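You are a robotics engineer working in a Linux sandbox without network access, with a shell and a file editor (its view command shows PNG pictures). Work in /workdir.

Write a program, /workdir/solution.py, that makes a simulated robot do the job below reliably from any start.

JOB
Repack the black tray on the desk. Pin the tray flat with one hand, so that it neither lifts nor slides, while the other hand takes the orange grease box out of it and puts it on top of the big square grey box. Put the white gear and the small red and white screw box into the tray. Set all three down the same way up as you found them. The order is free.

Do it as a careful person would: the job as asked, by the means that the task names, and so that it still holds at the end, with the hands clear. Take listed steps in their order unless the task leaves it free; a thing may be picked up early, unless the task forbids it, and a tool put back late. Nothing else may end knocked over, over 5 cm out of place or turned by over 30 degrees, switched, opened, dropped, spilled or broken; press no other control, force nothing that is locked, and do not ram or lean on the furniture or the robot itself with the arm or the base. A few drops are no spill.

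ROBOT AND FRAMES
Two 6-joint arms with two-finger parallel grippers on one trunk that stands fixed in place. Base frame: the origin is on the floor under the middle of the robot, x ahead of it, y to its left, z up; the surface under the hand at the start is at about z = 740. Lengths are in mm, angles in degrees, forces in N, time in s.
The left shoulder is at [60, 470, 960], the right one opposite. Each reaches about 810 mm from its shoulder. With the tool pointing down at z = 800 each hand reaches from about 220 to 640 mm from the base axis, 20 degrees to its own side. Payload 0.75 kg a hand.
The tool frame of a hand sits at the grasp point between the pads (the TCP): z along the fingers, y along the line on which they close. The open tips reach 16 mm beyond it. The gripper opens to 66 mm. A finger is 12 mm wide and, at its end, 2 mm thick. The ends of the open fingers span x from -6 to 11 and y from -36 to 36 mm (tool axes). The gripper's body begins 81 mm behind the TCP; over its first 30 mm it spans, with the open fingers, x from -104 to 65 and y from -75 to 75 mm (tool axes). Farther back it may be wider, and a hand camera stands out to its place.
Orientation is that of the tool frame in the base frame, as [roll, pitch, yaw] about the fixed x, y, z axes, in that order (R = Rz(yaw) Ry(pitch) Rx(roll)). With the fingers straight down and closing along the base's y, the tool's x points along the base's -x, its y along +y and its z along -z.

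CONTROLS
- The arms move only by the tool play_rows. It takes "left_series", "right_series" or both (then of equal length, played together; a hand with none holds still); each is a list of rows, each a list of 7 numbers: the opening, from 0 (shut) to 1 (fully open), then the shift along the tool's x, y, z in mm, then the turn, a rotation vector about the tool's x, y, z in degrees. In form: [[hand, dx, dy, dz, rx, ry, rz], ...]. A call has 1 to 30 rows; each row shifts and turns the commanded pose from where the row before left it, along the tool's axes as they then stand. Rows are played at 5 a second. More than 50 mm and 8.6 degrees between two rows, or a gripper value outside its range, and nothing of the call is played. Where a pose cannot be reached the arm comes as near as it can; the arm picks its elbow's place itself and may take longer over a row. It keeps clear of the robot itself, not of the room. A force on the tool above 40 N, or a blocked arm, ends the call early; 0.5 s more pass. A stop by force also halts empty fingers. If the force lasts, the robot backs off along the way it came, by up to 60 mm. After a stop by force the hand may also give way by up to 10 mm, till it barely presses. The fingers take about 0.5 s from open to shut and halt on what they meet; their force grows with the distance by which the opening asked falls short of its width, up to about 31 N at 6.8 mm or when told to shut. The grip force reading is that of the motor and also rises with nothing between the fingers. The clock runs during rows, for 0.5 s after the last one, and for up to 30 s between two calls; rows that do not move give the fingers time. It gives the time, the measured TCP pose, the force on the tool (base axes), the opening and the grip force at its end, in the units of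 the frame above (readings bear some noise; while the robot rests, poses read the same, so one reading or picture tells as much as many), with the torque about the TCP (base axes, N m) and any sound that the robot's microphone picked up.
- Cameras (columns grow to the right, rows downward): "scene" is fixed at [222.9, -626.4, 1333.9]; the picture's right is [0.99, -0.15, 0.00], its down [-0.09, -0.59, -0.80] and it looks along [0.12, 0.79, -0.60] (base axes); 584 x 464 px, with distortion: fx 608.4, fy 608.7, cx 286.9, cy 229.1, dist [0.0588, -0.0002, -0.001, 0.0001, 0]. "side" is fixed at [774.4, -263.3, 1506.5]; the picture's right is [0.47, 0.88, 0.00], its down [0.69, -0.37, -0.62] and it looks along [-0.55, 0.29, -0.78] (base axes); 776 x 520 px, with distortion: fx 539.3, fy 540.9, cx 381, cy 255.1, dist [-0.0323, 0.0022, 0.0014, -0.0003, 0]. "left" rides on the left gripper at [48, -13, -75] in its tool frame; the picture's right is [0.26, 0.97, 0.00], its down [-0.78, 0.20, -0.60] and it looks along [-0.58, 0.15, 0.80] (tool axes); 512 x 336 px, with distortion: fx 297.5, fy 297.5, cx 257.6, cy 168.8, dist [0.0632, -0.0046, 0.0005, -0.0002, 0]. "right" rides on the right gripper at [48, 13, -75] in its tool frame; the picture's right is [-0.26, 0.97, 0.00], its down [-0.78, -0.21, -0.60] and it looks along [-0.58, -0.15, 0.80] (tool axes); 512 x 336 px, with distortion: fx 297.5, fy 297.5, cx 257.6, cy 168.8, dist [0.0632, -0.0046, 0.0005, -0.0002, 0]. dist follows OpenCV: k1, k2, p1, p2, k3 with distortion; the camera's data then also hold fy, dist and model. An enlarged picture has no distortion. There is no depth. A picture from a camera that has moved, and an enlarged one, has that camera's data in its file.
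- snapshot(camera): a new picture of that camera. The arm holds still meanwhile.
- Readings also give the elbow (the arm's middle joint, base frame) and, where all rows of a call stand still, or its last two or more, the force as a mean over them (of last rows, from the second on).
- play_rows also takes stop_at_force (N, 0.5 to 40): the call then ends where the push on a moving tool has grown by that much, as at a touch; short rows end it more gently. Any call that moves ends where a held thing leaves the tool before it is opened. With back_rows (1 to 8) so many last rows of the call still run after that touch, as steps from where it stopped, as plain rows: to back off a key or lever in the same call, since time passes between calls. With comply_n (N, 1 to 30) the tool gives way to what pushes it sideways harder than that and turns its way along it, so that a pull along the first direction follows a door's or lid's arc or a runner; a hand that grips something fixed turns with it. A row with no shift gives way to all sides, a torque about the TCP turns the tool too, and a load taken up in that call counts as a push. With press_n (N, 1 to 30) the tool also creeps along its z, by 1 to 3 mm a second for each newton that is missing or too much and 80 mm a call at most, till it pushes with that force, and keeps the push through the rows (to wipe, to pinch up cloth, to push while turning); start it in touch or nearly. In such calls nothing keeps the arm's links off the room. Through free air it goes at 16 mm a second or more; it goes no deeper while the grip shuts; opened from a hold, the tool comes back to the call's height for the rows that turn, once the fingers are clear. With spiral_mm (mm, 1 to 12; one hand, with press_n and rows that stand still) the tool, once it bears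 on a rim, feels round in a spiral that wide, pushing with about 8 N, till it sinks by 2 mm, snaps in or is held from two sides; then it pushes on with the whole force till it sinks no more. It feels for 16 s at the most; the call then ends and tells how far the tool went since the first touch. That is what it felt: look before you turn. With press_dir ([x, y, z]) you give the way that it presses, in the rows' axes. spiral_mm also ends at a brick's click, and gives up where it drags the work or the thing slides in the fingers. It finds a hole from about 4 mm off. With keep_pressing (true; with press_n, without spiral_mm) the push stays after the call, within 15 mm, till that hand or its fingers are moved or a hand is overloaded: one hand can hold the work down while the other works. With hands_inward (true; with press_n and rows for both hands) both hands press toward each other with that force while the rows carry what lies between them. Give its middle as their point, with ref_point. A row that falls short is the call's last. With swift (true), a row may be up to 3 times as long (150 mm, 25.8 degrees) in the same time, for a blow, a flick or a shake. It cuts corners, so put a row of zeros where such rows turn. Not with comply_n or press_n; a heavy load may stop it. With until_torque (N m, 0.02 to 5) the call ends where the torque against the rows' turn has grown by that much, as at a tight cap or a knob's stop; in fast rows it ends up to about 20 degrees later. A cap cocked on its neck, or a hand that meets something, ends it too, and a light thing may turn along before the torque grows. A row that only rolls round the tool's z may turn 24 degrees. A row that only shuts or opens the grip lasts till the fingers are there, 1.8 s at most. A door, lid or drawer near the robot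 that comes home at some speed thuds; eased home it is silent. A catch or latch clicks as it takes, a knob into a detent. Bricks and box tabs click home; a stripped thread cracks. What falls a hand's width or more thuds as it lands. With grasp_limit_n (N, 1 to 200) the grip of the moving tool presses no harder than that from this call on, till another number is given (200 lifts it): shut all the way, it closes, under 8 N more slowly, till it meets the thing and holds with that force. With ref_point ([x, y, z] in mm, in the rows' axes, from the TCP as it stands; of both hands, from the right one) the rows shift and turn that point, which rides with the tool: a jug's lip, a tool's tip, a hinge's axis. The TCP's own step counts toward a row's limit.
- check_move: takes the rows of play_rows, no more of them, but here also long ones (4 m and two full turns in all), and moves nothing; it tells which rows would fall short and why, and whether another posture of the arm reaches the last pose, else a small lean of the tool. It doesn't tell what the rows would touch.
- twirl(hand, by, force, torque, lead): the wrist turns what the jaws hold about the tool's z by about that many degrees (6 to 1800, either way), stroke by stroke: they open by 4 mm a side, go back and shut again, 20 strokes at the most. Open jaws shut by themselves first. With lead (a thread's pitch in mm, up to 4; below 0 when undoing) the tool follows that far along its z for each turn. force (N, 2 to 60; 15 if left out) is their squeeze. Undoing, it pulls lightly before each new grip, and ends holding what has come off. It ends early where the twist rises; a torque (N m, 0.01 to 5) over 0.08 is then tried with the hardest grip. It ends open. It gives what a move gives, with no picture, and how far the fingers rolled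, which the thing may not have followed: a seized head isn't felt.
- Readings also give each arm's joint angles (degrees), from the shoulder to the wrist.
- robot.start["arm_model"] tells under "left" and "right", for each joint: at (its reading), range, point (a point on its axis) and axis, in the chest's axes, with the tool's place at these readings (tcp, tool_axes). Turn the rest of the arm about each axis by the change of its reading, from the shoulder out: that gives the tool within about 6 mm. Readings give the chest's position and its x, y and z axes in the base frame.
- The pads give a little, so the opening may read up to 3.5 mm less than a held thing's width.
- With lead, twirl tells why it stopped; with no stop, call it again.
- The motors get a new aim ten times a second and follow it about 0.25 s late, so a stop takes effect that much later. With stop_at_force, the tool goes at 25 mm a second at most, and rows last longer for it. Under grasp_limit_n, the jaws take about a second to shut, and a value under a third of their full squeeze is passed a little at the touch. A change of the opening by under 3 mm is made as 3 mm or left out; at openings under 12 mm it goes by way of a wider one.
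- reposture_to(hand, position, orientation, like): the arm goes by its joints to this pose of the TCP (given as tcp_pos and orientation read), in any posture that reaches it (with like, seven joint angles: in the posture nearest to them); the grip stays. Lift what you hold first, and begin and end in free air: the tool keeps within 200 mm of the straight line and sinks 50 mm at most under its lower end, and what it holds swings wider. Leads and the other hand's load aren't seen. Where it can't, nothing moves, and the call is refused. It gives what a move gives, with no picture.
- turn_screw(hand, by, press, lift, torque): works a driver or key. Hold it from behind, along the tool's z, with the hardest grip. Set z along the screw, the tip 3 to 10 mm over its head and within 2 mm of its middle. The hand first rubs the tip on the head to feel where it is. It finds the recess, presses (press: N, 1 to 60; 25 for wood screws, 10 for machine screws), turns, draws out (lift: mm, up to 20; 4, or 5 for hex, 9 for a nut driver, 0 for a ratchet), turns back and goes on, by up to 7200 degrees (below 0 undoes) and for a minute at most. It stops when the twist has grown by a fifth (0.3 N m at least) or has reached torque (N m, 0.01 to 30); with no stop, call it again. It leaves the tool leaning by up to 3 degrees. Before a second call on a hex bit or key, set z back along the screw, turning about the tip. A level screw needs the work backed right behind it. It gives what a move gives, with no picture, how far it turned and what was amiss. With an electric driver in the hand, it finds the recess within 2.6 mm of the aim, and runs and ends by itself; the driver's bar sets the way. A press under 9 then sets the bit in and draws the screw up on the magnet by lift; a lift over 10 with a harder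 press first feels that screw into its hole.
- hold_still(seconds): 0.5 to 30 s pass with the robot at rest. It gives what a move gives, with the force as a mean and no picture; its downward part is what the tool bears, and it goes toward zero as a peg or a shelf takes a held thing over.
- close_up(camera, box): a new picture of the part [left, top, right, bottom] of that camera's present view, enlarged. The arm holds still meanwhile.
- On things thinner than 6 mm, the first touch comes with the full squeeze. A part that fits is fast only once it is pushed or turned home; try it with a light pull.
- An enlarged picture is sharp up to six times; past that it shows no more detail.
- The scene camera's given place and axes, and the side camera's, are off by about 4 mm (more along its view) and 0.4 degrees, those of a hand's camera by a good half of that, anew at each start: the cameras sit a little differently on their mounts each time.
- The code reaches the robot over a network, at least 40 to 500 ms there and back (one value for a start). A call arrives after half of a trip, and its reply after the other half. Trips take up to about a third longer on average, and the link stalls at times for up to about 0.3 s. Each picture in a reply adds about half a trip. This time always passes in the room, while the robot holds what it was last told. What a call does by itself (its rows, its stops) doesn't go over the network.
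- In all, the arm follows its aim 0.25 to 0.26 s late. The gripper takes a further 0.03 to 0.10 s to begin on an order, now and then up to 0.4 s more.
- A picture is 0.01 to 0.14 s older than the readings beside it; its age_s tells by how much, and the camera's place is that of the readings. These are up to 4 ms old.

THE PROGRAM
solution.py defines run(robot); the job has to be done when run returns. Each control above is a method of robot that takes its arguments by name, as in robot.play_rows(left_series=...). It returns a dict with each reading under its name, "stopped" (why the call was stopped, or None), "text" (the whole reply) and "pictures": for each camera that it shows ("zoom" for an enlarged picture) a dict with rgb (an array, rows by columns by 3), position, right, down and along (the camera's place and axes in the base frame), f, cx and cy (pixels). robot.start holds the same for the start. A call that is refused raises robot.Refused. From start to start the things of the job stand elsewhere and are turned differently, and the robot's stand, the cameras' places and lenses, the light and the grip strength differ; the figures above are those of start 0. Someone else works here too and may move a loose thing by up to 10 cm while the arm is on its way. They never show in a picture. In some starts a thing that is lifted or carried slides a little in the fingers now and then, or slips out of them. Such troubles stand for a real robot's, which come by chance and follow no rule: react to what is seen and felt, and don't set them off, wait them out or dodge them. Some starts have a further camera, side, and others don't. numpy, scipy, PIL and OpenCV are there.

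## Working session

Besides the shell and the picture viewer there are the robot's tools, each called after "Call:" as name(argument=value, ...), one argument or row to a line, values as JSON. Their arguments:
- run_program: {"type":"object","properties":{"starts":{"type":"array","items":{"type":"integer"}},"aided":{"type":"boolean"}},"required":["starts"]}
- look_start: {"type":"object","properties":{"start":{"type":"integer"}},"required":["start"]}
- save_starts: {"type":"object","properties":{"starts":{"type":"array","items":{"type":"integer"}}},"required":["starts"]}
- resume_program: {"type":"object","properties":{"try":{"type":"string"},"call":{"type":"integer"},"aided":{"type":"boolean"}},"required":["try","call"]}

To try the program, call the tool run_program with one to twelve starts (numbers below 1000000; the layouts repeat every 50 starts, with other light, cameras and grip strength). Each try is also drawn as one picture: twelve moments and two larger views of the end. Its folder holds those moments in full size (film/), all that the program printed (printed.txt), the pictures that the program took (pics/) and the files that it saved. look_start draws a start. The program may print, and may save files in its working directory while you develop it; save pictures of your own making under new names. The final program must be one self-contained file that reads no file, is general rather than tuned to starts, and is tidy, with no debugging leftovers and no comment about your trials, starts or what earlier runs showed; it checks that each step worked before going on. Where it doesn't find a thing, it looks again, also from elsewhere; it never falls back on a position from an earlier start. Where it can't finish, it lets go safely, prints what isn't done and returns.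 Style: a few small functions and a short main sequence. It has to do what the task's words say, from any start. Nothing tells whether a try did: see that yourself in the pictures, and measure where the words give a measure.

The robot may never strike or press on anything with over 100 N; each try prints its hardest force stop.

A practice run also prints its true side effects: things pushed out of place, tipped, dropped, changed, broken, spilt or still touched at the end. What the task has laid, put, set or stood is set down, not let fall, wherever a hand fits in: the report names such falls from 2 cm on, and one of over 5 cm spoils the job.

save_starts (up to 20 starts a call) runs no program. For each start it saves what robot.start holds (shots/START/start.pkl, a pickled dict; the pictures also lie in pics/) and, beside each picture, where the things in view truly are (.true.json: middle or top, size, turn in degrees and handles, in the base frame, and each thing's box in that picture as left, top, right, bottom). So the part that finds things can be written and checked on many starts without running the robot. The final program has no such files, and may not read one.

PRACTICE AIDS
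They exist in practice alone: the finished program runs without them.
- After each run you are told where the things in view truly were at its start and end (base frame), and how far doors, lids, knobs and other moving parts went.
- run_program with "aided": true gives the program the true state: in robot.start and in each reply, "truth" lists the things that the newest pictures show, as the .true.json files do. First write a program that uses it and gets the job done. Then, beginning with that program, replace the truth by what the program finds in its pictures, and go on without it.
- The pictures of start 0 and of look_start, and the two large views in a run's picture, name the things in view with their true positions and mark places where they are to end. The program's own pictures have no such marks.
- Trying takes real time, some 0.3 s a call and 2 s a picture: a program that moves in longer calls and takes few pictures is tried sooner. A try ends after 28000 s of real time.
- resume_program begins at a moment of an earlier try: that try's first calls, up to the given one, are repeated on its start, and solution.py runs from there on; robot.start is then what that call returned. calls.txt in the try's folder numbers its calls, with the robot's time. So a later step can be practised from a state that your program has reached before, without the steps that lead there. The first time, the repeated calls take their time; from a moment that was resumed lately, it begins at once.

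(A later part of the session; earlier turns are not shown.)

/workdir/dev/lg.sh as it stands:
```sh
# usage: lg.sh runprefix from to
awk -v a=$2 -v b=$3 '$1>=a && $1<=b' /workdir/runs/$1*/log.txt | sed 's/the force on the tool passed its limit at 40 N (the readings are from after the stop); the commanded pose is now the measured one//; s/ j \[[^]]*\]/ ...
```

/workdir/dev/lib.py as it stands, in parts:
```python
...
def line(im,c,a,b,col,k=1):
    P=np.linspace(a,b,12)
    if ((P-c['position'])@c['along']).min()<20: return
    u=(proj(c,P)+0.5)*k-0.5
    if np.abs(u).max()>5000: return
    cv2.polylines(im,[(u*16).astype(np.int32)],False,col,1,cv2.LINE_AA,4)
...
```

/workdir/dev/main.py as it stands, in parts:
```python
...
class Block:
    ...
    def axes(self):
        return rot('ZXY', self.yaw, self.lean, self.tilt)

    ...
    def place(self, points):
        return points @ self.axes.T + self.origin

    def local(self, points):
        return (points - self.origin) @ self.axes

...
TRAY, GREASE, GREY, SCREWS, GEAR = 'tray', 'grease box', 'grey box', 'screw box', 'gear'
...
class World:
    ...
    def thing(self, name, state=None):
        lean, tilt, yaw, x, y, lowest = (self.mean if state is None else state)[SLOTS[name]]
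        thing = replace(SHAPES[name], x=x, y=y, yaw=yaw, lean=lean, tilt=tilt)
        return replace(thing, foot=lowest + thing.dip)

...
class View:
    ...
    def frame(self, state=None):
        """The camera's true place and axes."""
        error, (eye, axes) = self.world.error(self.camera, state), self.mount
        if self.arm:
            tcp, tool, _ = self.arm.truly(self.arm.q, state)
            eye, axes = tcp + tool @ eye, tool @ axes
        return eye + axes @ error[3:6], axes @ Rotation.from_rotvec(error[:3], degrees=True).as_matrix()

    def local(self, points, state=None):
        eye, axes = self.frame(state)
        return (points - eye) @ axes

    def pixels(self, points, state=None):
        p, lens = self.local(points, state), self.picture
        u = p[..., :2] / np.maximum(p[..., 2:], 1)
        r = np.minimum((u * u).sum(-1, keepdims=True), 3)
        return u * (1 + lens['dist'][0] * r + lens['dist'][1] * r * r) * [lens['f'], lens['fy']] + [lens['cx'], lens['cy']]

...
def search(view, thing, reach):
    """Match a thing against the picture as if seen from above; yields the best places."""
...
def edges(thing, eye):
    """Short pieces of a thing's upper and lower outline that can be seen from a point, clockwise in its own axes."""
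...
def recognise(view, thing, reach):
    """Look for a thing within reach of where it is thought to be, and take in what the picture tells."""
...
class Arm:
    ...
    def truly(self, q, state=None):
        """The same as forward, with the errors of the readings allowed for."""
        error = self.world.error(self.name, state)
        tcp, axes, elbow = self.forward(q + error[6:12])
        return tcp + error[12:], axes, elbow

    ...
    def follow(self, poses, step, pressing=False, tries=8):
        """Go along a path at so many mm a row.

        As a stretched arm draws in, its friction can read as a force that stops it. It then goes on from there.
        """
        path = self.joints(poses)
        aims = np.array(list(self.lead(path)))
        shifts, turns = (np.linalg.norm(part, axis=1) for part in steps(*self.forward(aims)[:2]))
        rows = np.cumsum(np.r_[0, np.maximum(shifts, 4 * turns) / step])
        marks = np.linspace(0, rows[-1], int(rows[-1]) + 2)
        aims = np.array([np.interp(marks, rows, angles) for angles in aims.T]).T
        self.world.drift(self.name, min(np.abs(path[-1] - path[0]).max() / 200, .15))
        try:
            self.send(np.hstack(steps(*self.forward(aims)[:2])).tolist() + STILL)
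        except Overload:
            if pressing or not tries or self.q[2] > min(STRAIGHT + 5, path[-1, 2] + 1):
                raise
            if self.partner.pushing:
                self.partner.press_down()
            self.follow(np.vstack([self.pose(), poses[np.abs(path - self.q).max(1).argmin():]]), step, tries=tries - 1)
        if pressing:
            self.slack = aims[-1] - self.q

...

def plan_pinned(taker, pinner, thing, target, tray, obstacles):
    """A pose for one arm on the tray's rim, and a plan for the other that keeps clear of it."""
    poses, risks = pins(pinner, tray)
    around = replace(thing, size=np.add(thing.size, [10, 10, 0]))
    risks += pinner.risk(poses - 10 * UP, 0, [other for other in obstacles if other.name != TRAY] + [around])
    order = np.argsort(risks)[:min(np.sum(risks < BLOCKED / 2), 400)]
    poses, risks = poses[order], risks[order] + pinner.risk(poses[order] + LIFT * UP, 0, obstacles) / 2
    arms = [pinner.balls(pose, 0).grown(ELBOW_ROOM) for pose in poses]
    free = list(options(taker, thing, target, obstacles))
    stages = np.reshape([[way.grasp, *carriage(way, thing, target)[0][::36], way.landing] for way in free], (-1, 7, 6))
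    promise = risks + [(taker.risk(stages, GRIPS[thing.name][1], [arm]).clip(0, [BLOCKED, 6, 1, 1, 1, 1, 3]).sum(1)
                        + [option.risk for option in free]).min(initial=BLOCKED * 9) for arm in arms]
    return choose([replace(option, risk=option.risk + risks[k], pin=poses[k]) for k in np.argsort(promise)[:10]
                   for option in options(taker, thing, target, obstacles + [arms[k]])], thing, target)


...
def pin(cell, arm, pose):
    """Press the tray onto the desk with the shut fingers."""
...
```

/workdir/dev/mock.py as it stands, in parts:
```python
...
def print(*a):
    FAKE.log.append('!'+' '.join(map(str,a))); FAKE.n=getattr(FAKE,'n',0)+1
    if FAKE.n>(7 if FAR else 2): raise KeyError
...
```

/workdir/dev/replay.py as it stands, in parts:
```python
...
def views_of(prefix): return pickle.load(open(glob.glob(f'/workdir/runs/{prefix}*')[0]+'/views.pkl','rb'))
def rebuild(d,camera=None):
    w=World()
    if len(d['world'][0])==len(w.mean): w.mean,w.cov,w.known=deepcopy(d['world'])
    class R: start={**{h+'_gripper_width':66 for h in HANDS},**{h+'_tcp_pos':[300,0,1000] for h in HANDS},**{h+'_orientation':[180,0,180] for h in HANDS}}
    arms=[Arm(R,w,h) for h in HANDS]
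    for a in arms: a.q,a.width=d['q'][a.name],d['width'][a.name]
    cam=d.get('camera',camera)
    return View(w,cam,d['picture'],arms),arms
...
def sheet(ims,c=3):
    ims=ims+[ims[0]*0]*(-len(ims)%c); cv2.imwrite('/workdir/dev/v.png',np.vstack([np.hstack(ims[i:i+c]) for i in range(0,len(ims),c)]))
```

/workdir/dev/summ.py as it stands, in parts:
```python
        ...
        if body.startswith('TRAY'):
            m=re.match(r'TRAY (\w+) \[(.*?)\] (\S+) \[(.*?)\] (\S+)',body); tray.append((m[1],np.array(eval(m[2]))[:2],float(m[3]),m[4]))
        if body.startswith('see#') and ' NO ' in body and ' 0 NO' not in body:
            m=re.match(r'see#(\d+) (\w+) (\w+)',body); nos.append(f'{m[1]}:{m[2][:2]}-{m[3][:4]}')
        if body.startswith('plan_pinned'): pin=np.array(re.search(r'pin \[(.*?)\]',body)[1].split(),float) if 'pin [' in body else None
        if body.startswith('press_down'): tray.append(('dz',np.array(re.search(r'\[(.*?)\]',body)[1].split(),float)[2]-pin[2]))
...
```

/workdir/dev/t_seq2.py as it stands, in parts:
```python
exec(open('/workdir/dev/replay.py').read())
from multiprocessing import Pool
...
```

```bash
cd /workdir/dev; export OMP_NUM_THREADS=1 OPENBLAS_NUM_THREADS=1; cat replay.py; cat > t_hov.py <<'EOF'
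exec(open('/workdir/dev/replay.py').read())
import glob,re
ims=[]
for p in sorted(glob.glob('/workdir/runs/02[135]*')):
  name=p.split('/')[-1]
  L=open(p+'/log.txt').read().splitlines(); dzs=[]
  for l in L:
      if 'plan_pinned' in l and 'pin [' in l: pin=np.array(re.search(r'pin \[(.*?)\]',l)[1].split(),float)
      if ' press_down ' in l: dzs.append(np.array(re.search(r'\[(.*?)\]',l)[1].split(),float)[2]-pin[2])
  k=0
  for d in views_of(name):
    if d.get('tag')=='hover':
        v,_=rebuild(d,'right'); w=v.world
        def rel():
            t=w.thing(TRAY); a=v.arm; tcp,ax,_=a.truly(a.q); return t.local(tcp+16*ax[:,2]) @ t.axes.T
        im=(255*(d['picture']['rgb'][:,:,::-1]/255)**.6).astype(np.uint8).copy()
        def draw(col):
          for nm in (TRAY,GREASE):
            t=w.thing(nm)
            for a,b in v.pixels(t.place(edges(t,v.frame()[0]))): 
                if np.abs([a,b]).max()<2000: cv2.line(im,tuple(a.astype(int)),tuple(b.astype(int)),col,1,cv2.LINE_AA)
        r0=rel(); draw((0,0,255)); oks=[]
        for nm in (GREASE,TRAY):
            recognise.dbg=[]; oks.append(recognise(v,w.thing(nm),0)); oks.append(np.round(recognise.dbg,2)[:,2:4].tolist())
        r1=rel(); draw((0,255,0))
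        print(name,'dz %.0f'%dzs[k],np.round(r1-r0,1),oks); k+=1
        if k==1: cv2.putText(im,name,(5,20),0,.6,(255,255,0),2); ims.append(im)
sheet(ims[-9:],3)
EOF
python t_hov.py
```

```text
"""Helpers to rebuild views from runs."""
exec(open('/workdir/dev/main.py').read())
import pickle,glob,sys,time
cv2.setNumThreads(1); np.set_printoptions(suppress=True,precision=1,linewidth=200)
TN={TRAY:'tool tray',GREASE:'grease box',GREY:'hotend box',SCREWS:'screw box',GEAR:'printed gear'}
recognise.dbg=[]
def views_of(prefix): return pickle.load(open(glob.glob(f'/workdir/runs/{prefix}*')[0]+'/views.pkl','rb'))
def rebuild(d,camera=None):
    w=World()
    if len(d['world'][0])==len(w.mean): w.mean,w.cov,w.known=deepcopy(d['world'])
    class R: start={**{h+'_gripper_width':66 for h in HANDS},**{h+'_tcp_pos':[300,0,1000] for h in HANDS},**{h+'_orientation':[180,0,180] for h in HANDS}}
    arms=[Arm(R,w,h) for h in HANDS]
    for a in arms: a.q,a.width=d['q'][a.name],d['width'][a.name]
    cam=d.get('camera',camera)
    return View(w,cam,d['picture'],arms),arms
def true(d,m):
    t=d['truth'][TN[m]]; return replace(SHAPES[m],x=t['centre'][0],y=t['centre'][1],yaw=t['yaw'],foot=t['foot_top_z'][0])
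def err(w,d,m):
    a,b=w.thing(m),true(d,m); return np.array([a.x-b.x,a.y-b.y,wrap(a.yaw-b.yaw,SYMMETRY[m])])
def dbg(): s=' '.join('%d:%.2f/%.0f/%.2f'%x[1:] for x in recognise.dbg[:4]); recognise.dbg.clear(); return s
def overlay(v,f=None):
    im=v.picture['rgb'][:,:,::-1].copy()
    for a,b,s_,h_ in zip(*(f or fit.dbg)):
        if s_: cv2.line(im,tuple((a*16).astype(int)),tuple((b*16).astype(int)),(0,255,0) if h_>.4 else (0,0,255),1,cv2.LINE_AA,4)
    return cv2.resize(im,(512,336))
def sheet(ims,c=3):
    ims=ims+[ims[0]*0]*(-len(ims)%c); cv2.imwrite('/workdir/dev/v.png',np.vstack([np.hstack(ims[i:i+c]) for i in range(0,len(ims),c)]))
021_start150 dz -2 [0. 0. 0.] [False, [[0.64, 5.11], [0.32, 0.1], [0.64, 2.77], [0.32, 0.09]], False, [[0.32, 0.27], [0.33, 0.03], [0.31, 0.24]]]
021_start150 dz -3 [-1.5  2.4  2.5] [True, [[1.0, 0.44], [1.0, 0.06], [0.91, 1.29], [1.0, 0.06]], True, [[0.93, 1.99]]]
021_start155 dz -5 [0. 0. 0.] [False, [[0.31, 2.25], [0.32, 0.03], [0.31, 1.0], [0.32, 0.03]], False, [[0.35, 0.2], [0.35, 0.05], [0.34, 0.38]]]
021_start155 dz -0 [0. 0. 0.] [False, [[0.18, 0.96], [0.32, 0.04], [0.18, 0.38], [0.32, 0.04]], False, [[0.27, 0.29], [0.25, 0.18], [0.27, 0.22]]]
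021_start159 dz 0 [0. 0. 0.] [False, [[0.41, 1.19], [0.44, 1.38], [0.38, 0.76], [0.51, 3.17]], False, [[0.41, 0.25], [0.39, 0.05], [0.46, 0.12]]]
021_start159 dz -1 [0. 0. 0.] [False, [[0.64, 1.65], [0.9, 0.32], [0.89, 0.76], [0.9, 0.24]], False, [[0.56, 0.96], [0.57, 0.23], [0.57, 0.52]]]
021_start163 dz -3 [ 0.6 -1.1  0.1] [True, [[1.0, 0.22]], False, [[0.32, 0.85], [0.38, 0.08], [0.32, 0.16]]]
021_start168 dz -4 [0. 0. 0.] [False, [[0.1, 0.36], [0.67, 0.17], [0.83, 3.26], [0.67, 0.16]], False, [[0.25, 0.16], [0.25, 0.05], [0.25, 0.09]]]
021_start168 dz 5 [0. 0. 0.] [False, [[0.56, 0.74], [0.77, 0.48], [0.54, 0.43], [0.85, 0.09]], False, [[0.39, 0.3], [0.43, 0.19], [0.44, 0.22]]]
021_start175 dz -2 [0. 0. 0.] [False, [[0.53, 1.69], [0.85, 0.04], [0.53, 0.53], [0.88, 0.51]], False, [[0.29, 0.42], [0.29, 0.02], [0.29, 0.26]]]
021_start177 dz -7 [0. 0. 0.] [False, [[0.0, 0.0], [0.0, 0.0], [0.0, 0.0], [0.0, 0.0]], False, [[0.34, 0.18], [0.36, 0.03], [0.36, 0.51]]]
021_start177 dz -5 [2.  0.7 2.3] [True, [[1.0, 0.84]], False, [[0.29, 0.98], [0.32, 0.01], [0.31, 0.46]]]
021_start182 dz -4 [0. 0. 0.] [False, [[0.46, 0.13], [0.45, 0.01], [0.45, 0.05], [0.56, 0.13]], False, [[0.2, 0.16], [0.2, 0.01], [0.2, 0.14]]]
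021_start184 dz -2 [0. 0. 0.] [False, [[0.61, 0.18], [0.47, 0.0], [0.61, 0.08], [0.88, 1.31]], False, [[0.21, 0.02], [0.23, 0.03], [0.2, 0.05]]]
021_start197 dz 0 [0. 0. 0.] [False, [[0.23, 0.37], [0.3, 0.11], [0.24, 0.19], [0.34, 0.93]], False, [[0.36, 0.52], [0.34, 0.31], [0.36, 0.22]]]
021_start197 dz 9 [-1.8 -2.2 -1.4] [True, [[0.93, 1.0], [0.89, 0.8], [0.9, 1.17], [0.87, 0.06]], False, [[0.4, 0.29], [0.38, 0.14], [0.39, 0.3]]]
023_start206 dz -4 [ 0.1 -0.4 -0.8] [True, [[0.88, 0.09]], False, [[0.52, 0.09], [0.52, 0.09], [0.52, 0.2]]]
023_start208 dz 2 [-0.1 -2.7 -0.2] [False, [[0.51, 0.2], [0.67, 0.27], [0.53, 0.62], [0.77, 0.66]], True, [[0.85, 1.63]]]
023_start210 dz -0 [0. 0. 0.] [False, [[0.76, 1.45], [0.71, 1.69], [0.71, 1.06], [0.88, 1.14]], False, [[0.48, 0.5], [0.47, 0.24], [0.5, 0.35]]]
023_start214 dz -3 [0. 0. 0.] [False, [[0.39, 0.78], [0.24, 0.2], [0.39, 0.43], [0.38, 0.25]], False, [[0.37, 0.19], [0.39, 0.05], [0.38, 0.12]]]
023_start214 dz 2 [0. 0. 0.] [False, [[0.86, 1.07], [0.71, 0.75], [0.72, 0.7], [0.83, 0.05]], False, [[0.43, 0.36], [0.41, 0.57], [0.43, 0.66]]]
023_start216 dz -3 [0. 0. 0.] [False, [[0.01, 0.01], [0.02, 0.02], [0.01, 0.0], [0.02, 0.01]], False, [[0.23, 0.22], [0.23, 0.14], [0.23, 0.34]]]
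023_start216 dz 4 [-2.5 -1.8 -3.2] [True, [[0.9, 1.13], [0.9, 0.45], [0.9, 0.99], [0.9, 0.18]], False, [[0.43, 0.86], [0.45, 0.06], [0.45, 0.27]]]
023_start221 dz 2 [0. 0. 0.] [False, [[0.75, 1.03], [0.74, 0.22], [0.73, 0.58], [0.07, 0.48]], False, [[0.4, 0.52], [0.44, 0.23], [0.42, 0.49]]]
023_start224 dz 4 [0. 0. 0.] [False, [[0.58, 0.62], [0.8, 0.83], [0.57, 0.32], [0.42, 0.35]], False, [[0.52, 0.11], [0.56, 0.05], [0.52, 0.23]]]
023_start226 dz 10 [0. 0. 0.] [False, [[0.7, 1.29], [0.69, 0.47], [0.72, 0.6], [0.72, 0.13]], False, [[0.34, 0.28], [0.31, 0.16], [0.31, 0.2]]]
023_start230 dz -1 [1.  0.2 2.3] [False, [[0.43, 0.23], [0.63, 0.8], [0.45, 0.42], [0.5, 0.92]], True, [[0.9, 0.74]]]
023_start243 dz 2 [-1.6 -0.8  0. ] [False, [[0.4, 1.38], [0.53, 0.58], [0.55, 0.83], [0.62, 0.2]], True, [[0.89, 0.62]]]
023_start243 dz -3 [0. 0. 0.] [False, [[0.0, 0.0], [0.0, 0.0], [0.0, 0.0], [0.0, 0.0]], False, [[0.44, 0.41], [0.49, 0.17], [0.49, 0.34]]]
023_start245 dz 1 [0. 0. 0.] [False, [[0.32, 0.62], [0.32, 0.08], [0.32, 0.35], [0.4, 0.08]], False, [[0.43, 0.26], [0.42, 0.26], [0.43, 0.17]]]
023_start246 dz -2 [0. 0. 0.] [False, [[0.65, 0.69], [0.67, 2.76], [0.4, 1.02], [0.91, 0.79]], False, [[0.5, 0.41], [0.48, 0.06], [0.49, 0.55]]]
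025_start322 dz -6 [0. 0. 0.] [False, [[0.24, 0.07], [0.19, 0.1], [0.22, 0.03], [0.21, 0.31]], False, [[0.47, 0.04], [0.53, 0.03], [0.47, 0.06]]]
025_start329 dz 16 [0. 0. 0.] [False, [[0.41, 0.42], [0.38, 0.28], [0.41, 0.35], [0.43, 0.46]], False, [[0.51, 1.2], [0.43, 0.21], [0.49, 0.88]]]
025_start329 dz 16 [0. 0. 0.] [False, [[0.36, 0.33], [0.42, 0.23], [0.41, 0.29], [0.41, 0.46]], False, [[0.46, 1.36], [0.35, 0.12], [0.46, 0.76]]]
025_start329 dz 16 [0. 0. 0.] [False, [[0.45, 0.34], [0.37, 0.1], [0.4, 0.18], [0.48, 0.36]], False, [[0.42, 1.03], [0.39, 0.1], [0.49, 0.71]]]
025_start329 dz 17 [0. 0. 0.] [False, [[0.38, 0.4], [0.45, 0.24], [0.38, 0.29], [0.42, 0.2]], False, [[0.44, 0.66], [0.38, 0.21], [0.49, 1.36]]]
025_start329 dz 17 [0. 0. 0.] [False, [[0.31, 0.94], [0.47, 0.3], [0.44, 0.44], [0.47, 0.19]], False, [[0.49, 0.72], [0.5, 0.06], [0.49, 0.65]]]
025_start329 dz 5 [0. 0. 0.] [False, [[0.54, 0.25], [0.63, 0.07], [0.54, 0.12], [0.63, 0.03]], False, [[0.39, 0.33], [0.43, 0.09], [0.43, 0.56]]]
025_start335 dz 8 [ 3.4 -0.4 -0.3] [False, [[0.58, 0.6], [0.31, 1.77], [0.55, 1.08], [0.5, 0.73]], True, [[0.66, 2.16], [0.71, 0.72], [0.64, 0.96]]]
025_start335 dz 6 [-1.  -0.7 -2.9] [False, [[0.66, 0.41], [0.76, 0.07], [0.76, 1.37], [0.75, 0.07]], True, [[0.85, 1.68]]]
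```

View /workdir/dev/v.png

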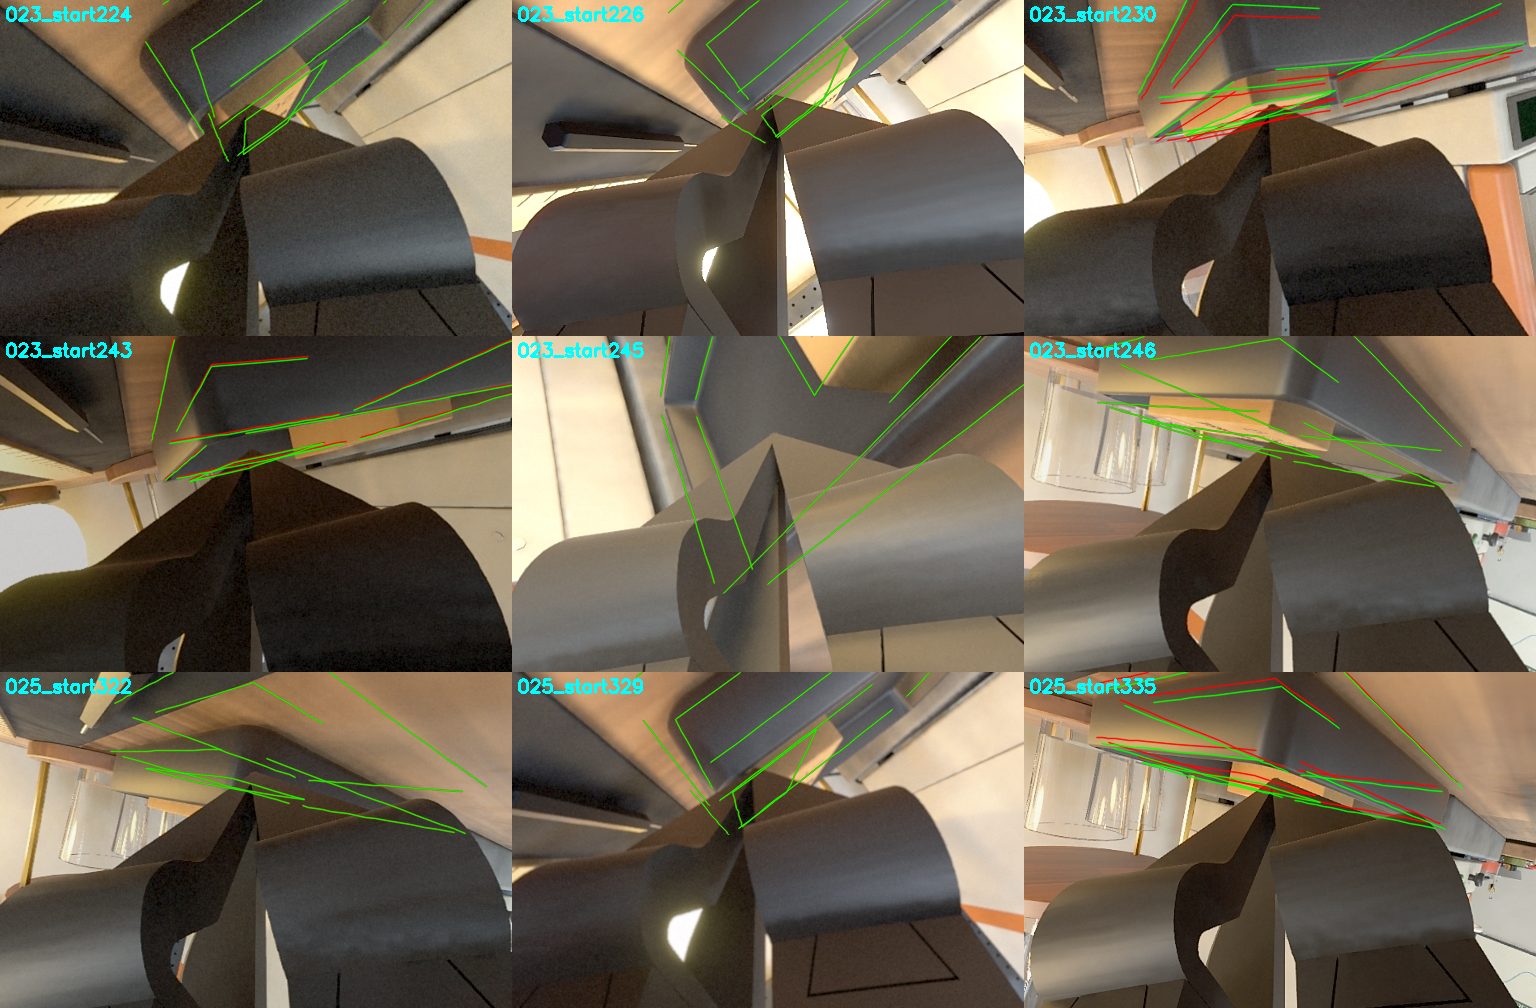

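```bash
cd /workdir; grep -E "see#.* right .*OK|plan_pinned|press_down" runs/025_start329/log.txt | cut -c1-220 | tail -22; grep -E "move r" runs/025_start329/log.txt | sed -n 30,75p | cut -c1-120;  grep -E "see#.* right .*OK|plan_pinned|press_down" runs/023_start226/log.txt runs/025_start335/log.txt runs/021_start197/log.txt -h | cut -c1-220
```

```text
 72   158 plan_pinned 4.3 pin [421 95 779 14 26 56] grasp [493 116 778 -180 -0 -0] land [288 323 813 -178 0 0]
 78   173 press_down [423.2 97.5 796.3 14.3 26.8 58.5] F [-3 -3 14]
109   235 see#52 right gear 130 OK (0.90 0 0.67 6 0.05) (0.90 1 0.60 6 0.05) (0.90 2 0.92 5 0.05) at [381 -87 744 17] j [0.6 0.1 -0.2 -0.9 -2.1 -2.6 -0.2 1.1 -3.3] err [3.6 0.7 1.1 3.3]
111   240 see#53 right gear 0 OK (0.00 0 1.00 2 0.06) at [381 -87 744 17] j [0.5 0.1 -0.1 -0.4 -2.0 -2.6 -1.2 1.0 -3.4] err [3.8 1.0 1.1 3.4]
113   242 see#54 right gear 0 OK (0.00 0 0.98 2 0.11) at [381 -87 744 17] j [0.4 -0.1 -0.2 0.0 -1.6 -2.8 0.2 1.2 -4.2] err [3.8 0.9 1.1 3.5]
122   255 see#55 right gear 0 OK (0.00 0 0.98 0 0.17) at [290 -8 791 -0][-1 -0] j [0.4 -0.1 -0.2 0.0 -1.6 -2.8 0.2 1.1 -4.2] err [4.2 0.8 0.6 3.9] TILTED [790.0, 812.0]
130   268 see#56 right gear 40 OK (0.84 0 0.98 1 0.09) at [289 -10 743 -0] j [0.4 -0.0 -0.2 0.0 -1.6 -2.8 0.2 1.2 -4.5] err [3.3 0.2 0.4 3.6]
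133   272 see#57 right gear 130 OK (0.89 0 0.73 5 0.06) (0.89 1 0.90 1 0.06) at [289 -13 744 -0] j [0.4 -0.0 -0.1 0.1 -1.6 -2.8 0.4 1.4 -4.7] err [2.7 -2.9 0.9 4.0]
135   276 see#58 right gear 0 OK (0.00 0 1.00 4 0.06) at [290 -12 744 0] j [0.2 0.1 0.1 0.0 -2.1 -3.4 -1.7 1.2 -3.2] err [3.8 -1.8 0.8 4.2]
137   278 see#59 right gear 0 OK (0.00 0 0.96 3 0.07) at [290 -11 744 0] j [0.2 0.2 0.3 0.1 -2.7 -3.4 -2.1 0.7 -1.9] err [3.8 -1.1 0.7 4.1]
145   289 see#60 right gear 0 OK (0.00 0 0.97 0 0.09) at [288 -9 788 0][-0 1] j [0.2 0.2 0.3 0.1 -2.7 -3.4 -2.1 0.6 -1.9] err [5.0 -1.1 -2.1 4.2]
153   302 see#61 right gear 40 OK (0.84 0 1.00 0 0.06) at [289 -10 743 0] j [0.2 0.2 0.3 0.1 -2.7 -3.4 -2.2 0.6 -2.1] err [4.3 -0.7 0.4 4.3]
156   306 see#62 right gear 130 OK (0.88 0 0.88 2 0.06) at [290 -10 744 1] j [0.1 0.2 0.4 -0.2 -2.6 -3.7 -2.6 1.8 -2.5] err [4.7 -0.9 0.5 4.6]
158   308 see#63 right gear 0 OK (0.00 0 0.98 1 0.06) at [290 -10 744 1] j [0.1 0.2 0.4 -0.2 -2.6 -3.6 -2.5 2.1 -2.8] err [4.7 -1.0 0.6 4.5]
160   310 see#64 right gear 0 OK (0.00 0 0.94 2 0.07) at [290 -10 743 0] j [0.2 0.3 0.4 -0.2 -2.9 -3.4 -2.3 1.5 -1.9] err [4.7 -0.7 0.4 4.4]
169   322 see#65 right gear 0 OK (0.00 0 0.98 3 0.08) at [291 -9 791 18] j [0.2 0.3 0.5 -0.2 -2.9 -3.4 -2.4 1.5 -1.8] err [5.5 -0.3 -1.6 4.0]
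177   334 see#66 right gear 40 OK (0.91 0 0.98 0 0.06) at [288 -10 743 16] j [0.2 0.3 0.5 -0.2 -2.9 -3.4 -2.4 1.5 -2.0] err [4.5 -0.6 0.2 4.7]
205   397 see#100 right grease box 130 OK (0.87 0 0.84 2 0.10) (0.87 1 0.87 1 0.10) (0.87 2 0.97 1 0.10) at [495 117 744 270] j [0.2 0.1 0.4 -0.2 -2.8 -3.5 -4.0 1.1 -0.6] err [3.0 -0.3 0.1 -0.0]
205   397 see#101 right screw box 45 OK (0.91 0 0.83 1 0.11) (0.91 1 0.89 0 0.11) (0.91 2 0.94 1 0.11) (0.91 3 0.94 1 0.11) at [496 215 743 -90] j [0.1 -0.1 0.3 -0.0 -2.5 -3.2 -4.3 0.8 0.9] err [3.1 -0.4 -0.8 0.3]
205   397 see#102 right tray 45 OK (0.77 0 0.95 2 0.00) at [506 181 740 90] j [0.1 -0.2 0.3 0.1 -2.6 -3.2 -5.8 -1.8 0.6] err [3.6 2.0 -0.2 0.0]
205   397 plan_pinned 4.3 pin [422 89 782 24 26 56] grasp [495 117 778 -180 -0 -0] land [292 321 811 -178 0 0]
212   415 press_down [423.9 89.7 786.7 24.7 27.0 59.0] F [0 -0 15]
 71   158   move r [409 11 905 60 0 20] off [0.5 0.2 -11.6 0.2 0.4 -1.5] F [-15 -18 -0] w 65.8  e63
 74   168   move r [421 95 824 14 26 56] off [-0.3 -1.3 0.1 0.1 -0.3 0.0] F [2 4 5] w 0.0  e73
 75   169   move r [421 95 804 14 26 56] off [-0.5 0.8 -0.2 -0.2 0.2 -0.3] F [-8 -17 10] w 0.0  e71
 76   171   move r [421 95 789 14 26 56] off [1.4 1.6 7.4 0.3 0.5 1.1] F [-10 -18 11] w 0.0  e71
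 79   175   move r [440 124 860 14 27 59] off [-4.2 -5.2 -26.8 -0.8 -1.5 -2.4] F [-2 -4 -7] w 0.0  e61
 80   176   move r [440 124 860 14 27 59] off [1.2 -1.6 -0.8 -0.3 -0.4 0.1] F [1 -3 -7] w 0.0  e59
 81   181   move r [140 -240 1020 60 0 0] off [-1.1 -2.7 4.1 0.6 0.1 1.8] F [6 12 3] w 0.0  e121
108   235   move r [362 -54 886 -40 0 -10] off [2.4 -0.5 -8.8 -0.2 -1.0 0.0] F [-14 -17 -0] w 65.5  e70
110   240   move r [381 -86 817 77 0 -7] off [0.2 1.1 -0.3 -0.2 -0.2 -0.1] F [4 4 5] w 65.5  e71
112   242   move r [381 -86 790 77 0 -7] off [-0.4 0.3 0.3 0.2 0.2 0.2] F [4 5 4] w 65.5  e72
114   244   move r [381 -86 778 77 0 -7] off [-0.3 -0.3 0.5 -0.1 -0.0 -0.2] F [2 -0 4] w 65.5  e72
115   245   move r [381 -86 769 77 0 -7] off [-0.7 0.9 0.6 -0.0 0.2 0.0] F [3 4 6] w 65.5 P e72
116   247   move r [381 -86 761 77 0 -7] off [0.9 -0.6 0.2 0.1 -0.2 0.0] F [3 4 5] w 65.5 P e73
117   248   move r [381 -86 756 77 0 -7] off [-0.0 -0.9 1.6 0.3 0.1 -0.2] F [-12 -17 9] w 65.5 P e73
118   249   move r [381 -87 760 78 0 -7] off [-0.3 0.4 -1.2 -0.3 0.1 0.0] F [-2 -3 -5] w 65.5  e73
120   253   move r [381 -86 807 77 0 -7] off [-0.6 -0.9 -1.7 0.3 0.3 -0.6] F [-0 -3 -9] w 48.6  e71
121   255   move r [289 -8 806 60 0 -7] off [1.4 -0.5 1.8 -0.1 -0.6 0.6] F [-11 -22 1] w 48.6  e66
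123   258   move r [289 -11 776 60 0 -6] off [-0.4 0.5 0.4 0.2 0.3 0.3] F [2 6 5] w 48.6  e68
124   260   move r [289 -11 768 60 0 -6] off [1.0 -0.1 -0.3 -0.2 -0.4 -0.4] F [-9 -19 6] w 48.6 P e68
125   261   move r [289 -11 758 60 0 -6] off [0.7 0.3 1.4 -0.3 -0.1 -0.2] F [2 5 8] w 48.6 P e68
126   263   move r [289 -11 751 60 0 -6] off [0.9 0.9 8.6 -0.4 -0.1 -0.0] F [-9 -20 16] w 48.6 P e68
127   264   move r [290 -10 759 60 0 -6] off [-0.0 -0.0 0.2 0.1 0.0 -0.1] F [-8 -17 5] w 48.6  e68
129   268   move r [290 -11 808 60 0 -6] off [0.1 0.2 -1.8 -0.2 -0.1 -0.3] F [-2 -3 -10] w 60.6  e66
132   272   move r [259 -34 885 60 0 -10] off [-0.2 -0.4 0.7 -0.1 -0.0 0.3] F [11 22 -2] w 66.0  e71
134   276   move r [290 -14 817 -30 0 -7] off [-0.5 -0.5 -0.7 -0.1 -0.2 -0.3] F [0 1 5] w 66.0  e76
136   278   move r [291 -13 789 -30 0 -7] off [0.5 0.6 1.0 0.1 0.4 0.0] F [-9 -17 4] w 66.0  e76
138   280   move r [291 -12 777 -30 0 -7] off [0.6 0.3 0.3 0.0 0.0 0.1] F [-8 -17 4] w 66.0  e75
139   282   move r [291 -12 769 -30 0 -7] off [-0.9 -1.5 -1.3 -0.0 -0.3 0.1] F [-2 -5 5] w 66.0 P e76
140   283   move r [291 -12 758 -30 0 -7] off [-0.5 -0.4 -0.3 0.1 -0.2 -0.0] F [-10 -16 6] w 66.0 P e75
141   284   move r [291 -12 760 -30 -0 -7] off [0.5 -0.5 -0.8 -0.4 -0.3 0.2] F [3 6 -5] w 66.0  e75
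143   288   move r [291 -12 807 -30 0 -7] off [-0.7 -1.0 -2.2 0.1 -0.3 -0.2] F [0 -0 -10] w 48.6  e75
144   289   move r [290 -10 806 -30 0 -7] off [-0.8 -0.4 -0.0 0.1 -0.1 0.2] F [-9 -17 1] w 48.6  e74
146   292   move r [289 -12 777 -30 1 -6] off [-0.5 2.2 1.9 0.2 0.6 -0.2] F [-1 -2 5] w 48.6  e76
147   294   move r [289 -12 770 -30 1 -6] off [1.0 -1.8 -1.3 -0.0 -0.2 0.3] F [-4 -6 4] w 48.6 P e76
148   295   move r [289 -12 760 -30 1 -6] off [0.2 -1.7 -0.1 -0.1 -0.4 0.1] F [-8 -14 5] w 48.6 P e76
149   296   move r [289 -12 751 -30 1 -6] off [0.8 -0.1 8.9 0.1 0.1 0.0] F [-6 -13 18] w 48.6 P e76
150   298   move r [290 -12 760 -30 1 -6] off [0.1 0.3 0.1 0.0 0.0 -0.0] F [-6 -11 6] w 48.6  e76
152   302   move r [290 -11 809 -30 1 -6] off [-0.4 -0.3 -0.3 0.2 -0.5 -0.2] F [-2 -4 -8] w 59.5  e75
155   306   move r [260 16 885 -20 0 -10] off [-0.4 -1.0 -3.3 -0.2 -0.1 -0.3] F [-1 -3 -8] w 65.5  e64
157   308   move r [291 -11 817 -29 -0 -7] off [-0.4 0.2 2.3 0.2 -0.0 -0.0] F [3 6 6] w 65.5  e74
159   310   move r [291 -11 789 -29 -0 -7] off [0.5 0.2 0.4 -0.3 -0.0 0.2] F [1 5 5] w 65.5  e75
161   312   move r [291 -10 777 -30 -0 -7] off [0.0 -0.4 -1.1 -0.2 0.1 -0.1] F [0 1 5] w 65.5  e75
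162   313   move r [291 -10 767 -30 -0 -7] off [-0.2 0.7 0.9 0.1 -0.2 -0.2] F [-10 -17 5] w 65.5 P e74
163   315   move r [291 -10 759 -30 -0 -7] off [0.2 0.4 0.8 0.2 0.1 -0.1] F [2 5 5] w 65.5 P e75
164   316   move r [291 -10 756 -30 -0 -7] off [-0.0 0.1 -0.0 0.2 0.0 -0.1] F [2 4 5] w 65.5 P e75
165   317   move r [291 -10 757 -29 0 -7] off [-1.6 -3.3 -2.1 0.2 -1.1 0.1] F [4 9 -6] w 65.5  e75
  8    20 see#8 right grease box 130 OK (0.74 0 1.00 1 0.14) at [478 54 744 271] j [-0.3 -0.2 -0.2 1.3 -0.7 0.9 -0.5 -0.1 1.3] err [-2.0 -0.7 -0.0 0.9]
  8    20 see#9 right tray 45 OK (0.70 0 0.97 1 0.00) at [491 119 740 91] j [-0.4 -0.2 -0.2 1.4 -1.3 1.5 -1.0 -0.4 0.7] err [0.6 2.5 -0.3 0.6]
  8    20 plan_pinned 4.3 pin [405 30 782 4 26 56] grasp [476 55 779 0 0 14] land [284 276 815 71 0 14]
 14    36 press_down [409.0 30.6 792.0 4.6 27.2 57.6] F [-1 1 12]
 80   161 see#30 right gear 130 OK (0.89 0 0.96 3 0.04) at [261 -140 744 -10] j [-0.3 -0.2 -0.1 1.1 -1.8 2.0 -1.0 0.2 -2.1] err [1.6 0.8 1.0 4.3]
 82   164 see#31 right gear 0 OK (0.00 0 1.00 3 0.04) at [261 -139 744 -10] j [-0.1 -0.1 -0.1 1.0 -2.1 2.2 -2.8 -0.8 -0.9] err [2.4 1.5 0.8 4.4]
 84   166 see#32 right gear 0 OK (0.00 0 0.94 0 0.05) at [261 -139 744 -10] j [-0.1 -0.0 -0.0 1.0 -2.3 2.2 -2.8 -0.8 -0.4] err [2.4 1.6 0.7 4.5]
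 93   180 see#33 right gear 0 OK (0.00 0 0.96 0 0.08) at [283 -33 786 -45][-1 -0] j [-0.1 -0.0 -0.0 1.0 -2.3 2.2 -2.7 -0.8 -0.3] err [1.7 1.7 0.8 3.8] TILTED [785.0, 807.0]
101   192 see#34 right gear 40 OK (0.89 0 1.00 0 0.05) at [287 -30 743 -45] j [-0.1 0.0 0.0 1.0 -2.4 2.2 -2.7 -0.9 -0.5] err [2.9 2.5 0.3 4.2]
  8    22 see#8 right grease box 130 OK (0.75 0 1.00 5 0.08) at [476 52 744 271] j [1.3 -0.3 -0.1 -2.5 -0.6 -2.7 -3.2 -0.8 1.4] err [-4.1 -2.7 -0.4 0.6]
  8    22 see#9 right tray 45 OK (0.68 0 0.98 3 0.00) at [489 118 740 90] j [1.2 -0.3 -0.0 -2.2 -1.7 -2.4 -4.5 -2.2 0.1] err [-1.3 1.1 -0.5 0.5]
  8    22 plan_pinned 4.1 pin [406 25 782 57 -26 56] grasp [474 54 779 0 0 14] land [286 218 815 42 0 14]
 15    39 press_down [406.0 29.4 789.8 55.5 -26.2 59.2] F [-2 -5 16]
 33    79 see#21 right grease box 130 OK (0.73 0 0.96 0 0.08) at [502 141 743 271] j [1.2 -0.2 0.0 -2.3 -1.9 -2.2 -4.4 -1.8 0.2] err [-3.3 -0.2 -0.7 0.4]
 33    79 see#22 right tray 45 OK (0.56 0 0.89 1 0.00) at [489 118 740 90] j [1.2 -0.3 -0.0 -2.2 -1.8 -2.1 -4.5 -1.9 0.2] err [-2.9 -0.5 -0.5 0.3]
 33    79 plan_pinned 1.5 pin [432 35 779 70 0 50] grasp [497 141 778 -179 -0 -21] land [285 218 816 -138 0 -21]
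 40    96 press_down [434.3 36.6 785.3 69.9 -0.9 52.4] F [2 2 14]
 72   152 see#29 right screw box 130 OK (0.85 0 1.00 1 0.11) at [262 -144 743 -2] j [1.0 -0.2 -0.1 -2.1 -1.9 -2.2 -4.4 -0.9 -0.2] err [-1.2 -1.5 0.2 -0.1]
 74   160 see#30 right screw box 0 OK (0.00 0 1.00 0 0.12) at [262 -145 743 -2] j [1.0 -0.2 -0.2 -2.1 -1.8 -2.2 -4.9 -0.4 -0.3] err [-1.0 -1.7 0.3 -0.1]
 76   162 see#31 right screw box 0 OK (0.00 0 1.00 0 0.14) at [262 -145 743 -2] j [1.0 -0.2 -0.1 -2.1 -2.0 -2.2 -5.0 -0.5 0.0] err [-0.9 -1.7 0.2 -0.1]
 84   176 see#32 right screw box 0 OK (0.00 0 0.98 0 0.11) at [286 -33 785 -60][-1 -0] j [1.0 -0.2 -0.1 -2.1 -2.0 -2.2 -5.0 -0.5 0.0] err [-1.3 -0.3 0.9 0.2]
 92   189 see#33 right screw box 40 OK (0.63 0 1.00 0 0.10) at [287 -31 743 -60] j [1.0 -0.2 -0.1 -2.1 -2.0 -2.2 -5.1 -0.5 -0.0] err [-1.4 -0.4 0.1 0.2]
120   249 see#39 right gear 130 OK (0.90 0 1.00 2 0.03) at [378 -138 744 6] j [1.0 -0.1 -0.1 -1.9 -2.0 -2.5 -5.5 -1.1 -0.7] err [-2.0 -1.1 0.8 4.0]
122   254 see#40 right gear 0 OK (0.00 0 1.00 1 0.06) at [378 -138 744 6] j [1.0 -0.0 -0.1 -1.9 -1.9 -2.5 -5.8 -0.9 -1.7] err [-2.0 -1.3 1.0 3.9]
124   257 see#41 right gear 0 OK (0.00 0 1.00 1 0.10) at [378 -138 744 6] j [1.1 0.0 -0.2 -2.1 -1.9 -2.2 -6.0 -0.6 -2.0] err [-2.0 -1.4 1.2 3.9]
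132   270 see#42 right gear 0 OK (0.00 0 0.92 0 0.15) at [290 -32 793 -16][1 -1] j [1.1 0.0 -0.2 -2.1 -1.9 -2.2 -6.0 -0.7 -2.0] err [-3.2 -2.3 1.8 4.3] TILTED [791.0, 813.0]
140   282 see#43 right gear 40 OK (0.89 0 1.00 1 0.06) at [287 -31 744 -15] j [1.1 0.1 -0.1 -2.1 -2.0 -2.2 -6.0 -0.8 -2.2] err [-3.1 -2.1 0.6 3.9]
  8    25 see#8 right grease box 130 OK (0.79 0 0.95 1 0.09) at [583 53 744 1] j [-0.8 -0.2 -0.2 2.6 -0.0 0.7 0.7 0.2 1.3] err [0.8 -2.8 0.0 -0.0]
  8    25 see#9 right tray 45 OK (0.53 0 0.87 2 0.00) at [522 65 740 1] j [-1.1 -0.1 -0.1 3.3 -0.5 -0.3 0.8 -0.3 0.4] err [2.1 0.3 -0.2 0.3]
  8    25 plan_pinned 9.7 pin [457 -7 779 -19 50 -0] grasp [578 58 778 -89 20 14] land [327 85 815 -121 0 14]
 15    42 press_down [456.8 -6.1 779.4 -16.5 52.3 2.0] F [-1 -0 14]
 33    89 see#20 right grease box 130 OK (0.83 0 0.98 1 0.10) at [499 80 744 -2] j [-0.9 -0.1 -0.1 3.1 -0.6 0.1 0.2 -0.4 0.8] err [0.9 -2.2 0.0 0.0]
 33    89 plan_pinned 2.7 pin [478 -8 777 55 26 56] grasp [498 82 778 -92 5 7] land [326 83 815 -121 0 7]
 39   106 press_down [480.1 -8.9 786.4 56.1 25.6 58.3] F [-5 -4 14]
 95   211 see#32 right gear 130 OK (0.90 0 1.00 5 0.04) at [368 -177 744 -11] j [-1.0 -0.3 0.0 3.4 -0.7 -0.4 -0.9 -2.3 -2.1] err [-0.5 -1.0 1.2 3.7]
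 97   215 see#33 right gear 0 OK (0.00 0 1.00 1 0.08) at [368 -177 744 -11] j [-1.1 -0.3 0.1 3.1 -0.6 -0.2 -1.7 -2.2 -2.8] err [-0.3 -1.1 1.4 3.7]
 99   217 see#34 right gear 0 OK (0.00 0 0.98 1 0.10) at [368 -177 744 -11] j [-1.0 -0.3 0.2 2.8 -0.7 -0.0 -2.2 -1.5 -2.7] err [-0.2 -1.4 1.4 3.7]
106   230 see#35 right gear 0 OK (0.00 0 0.88 0 0.12) (0.00 1 0.87 0 0.12) (0.00 2 0.89 0 0.12) (0.00 3 0.87 0 0.12) at [346 -26 789 29][-0 1] j [-1.0 -0.4 0.2 2.8 -0.7 -0.0 -2.1 -1.5 -2.6] err [1.3 -1.3 0.1 3.5]
114   244 see#36 right gear 40 OK (0.77 0 0.94 1 0.11) at [348 -21 743 28] j [-1.0 -0.4 0.2 2.8 -0.8 -0.1 -2.3 -2.2 -2.6] err [0.3 -1.0 3.6 3.4] TILTED [739.0, 764.0]
124   268 see#43 right gear 130 OK (0.81 0 1.00 0 0.10) at [348 -21 743 29] j [-1.0 -0.4 0.2 2.9 -0.9 -0.1 -2.7 -2.6 -2.8] err [-0.3 -0.9 3.7 3.6] TILTED [739.0, 764.0]
124   268 see#45 right grease box 45 OK (0.57 0 0.90 2 0.07) at [326 81 780 -31] j [-0.9 -0.5 0.2 2.9 -0.8 -0.2 -2.5 -2.8 -2.4] err [0.9 -0.8 -0.2 -0.9]
126   271 see#46 right gear 0 OK (0.00 0 0.97 0 0.10) at [348 -21 743 29] j [-1.0 -0.5 0.3 3.0 -1.0 -0.3 -2.5 -3.1 -2.2] err [-0.4 -0.7 3.7 3.8] TILTED [739.0, 764.0]
128   274 see#47 right gear 0 OK (0.00 0 0.93 0 0.09) at [348 -21 743 29] j [-1.0 -0.5 0.3 3.0 -1.0 -0.2 -2.8 -3.5 -2.5] err [-0.4 -0.5 3.6 3.8] TILTED [739.0, 764.0]
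135   287 see#48 right gear 0 OK (0.00 0 0.79 0 0.15) (0.00 1 0.72 0 0.15) (0.00 2 0.79 0 0.15) (0.00 3 0.77 0 0.15) at [501 22 792 17][-1 3] j [-1.0 -0.5 0.3 3.0 -1.0 -0.2 -2.8 -3.4 -2.5] err [-0.8 -3.2 4.4 3.6] TILTED 
142   301 see#49 right gear 40 OK (0.47 0 0.97 2 0.12) at [500 31 744 16] j [-1.0 -0.4 0.2 2.9 -0.9 -0.3 -3.0 -3.4 -2.4] err [0.3 -1.2 0.2 3.8]
```

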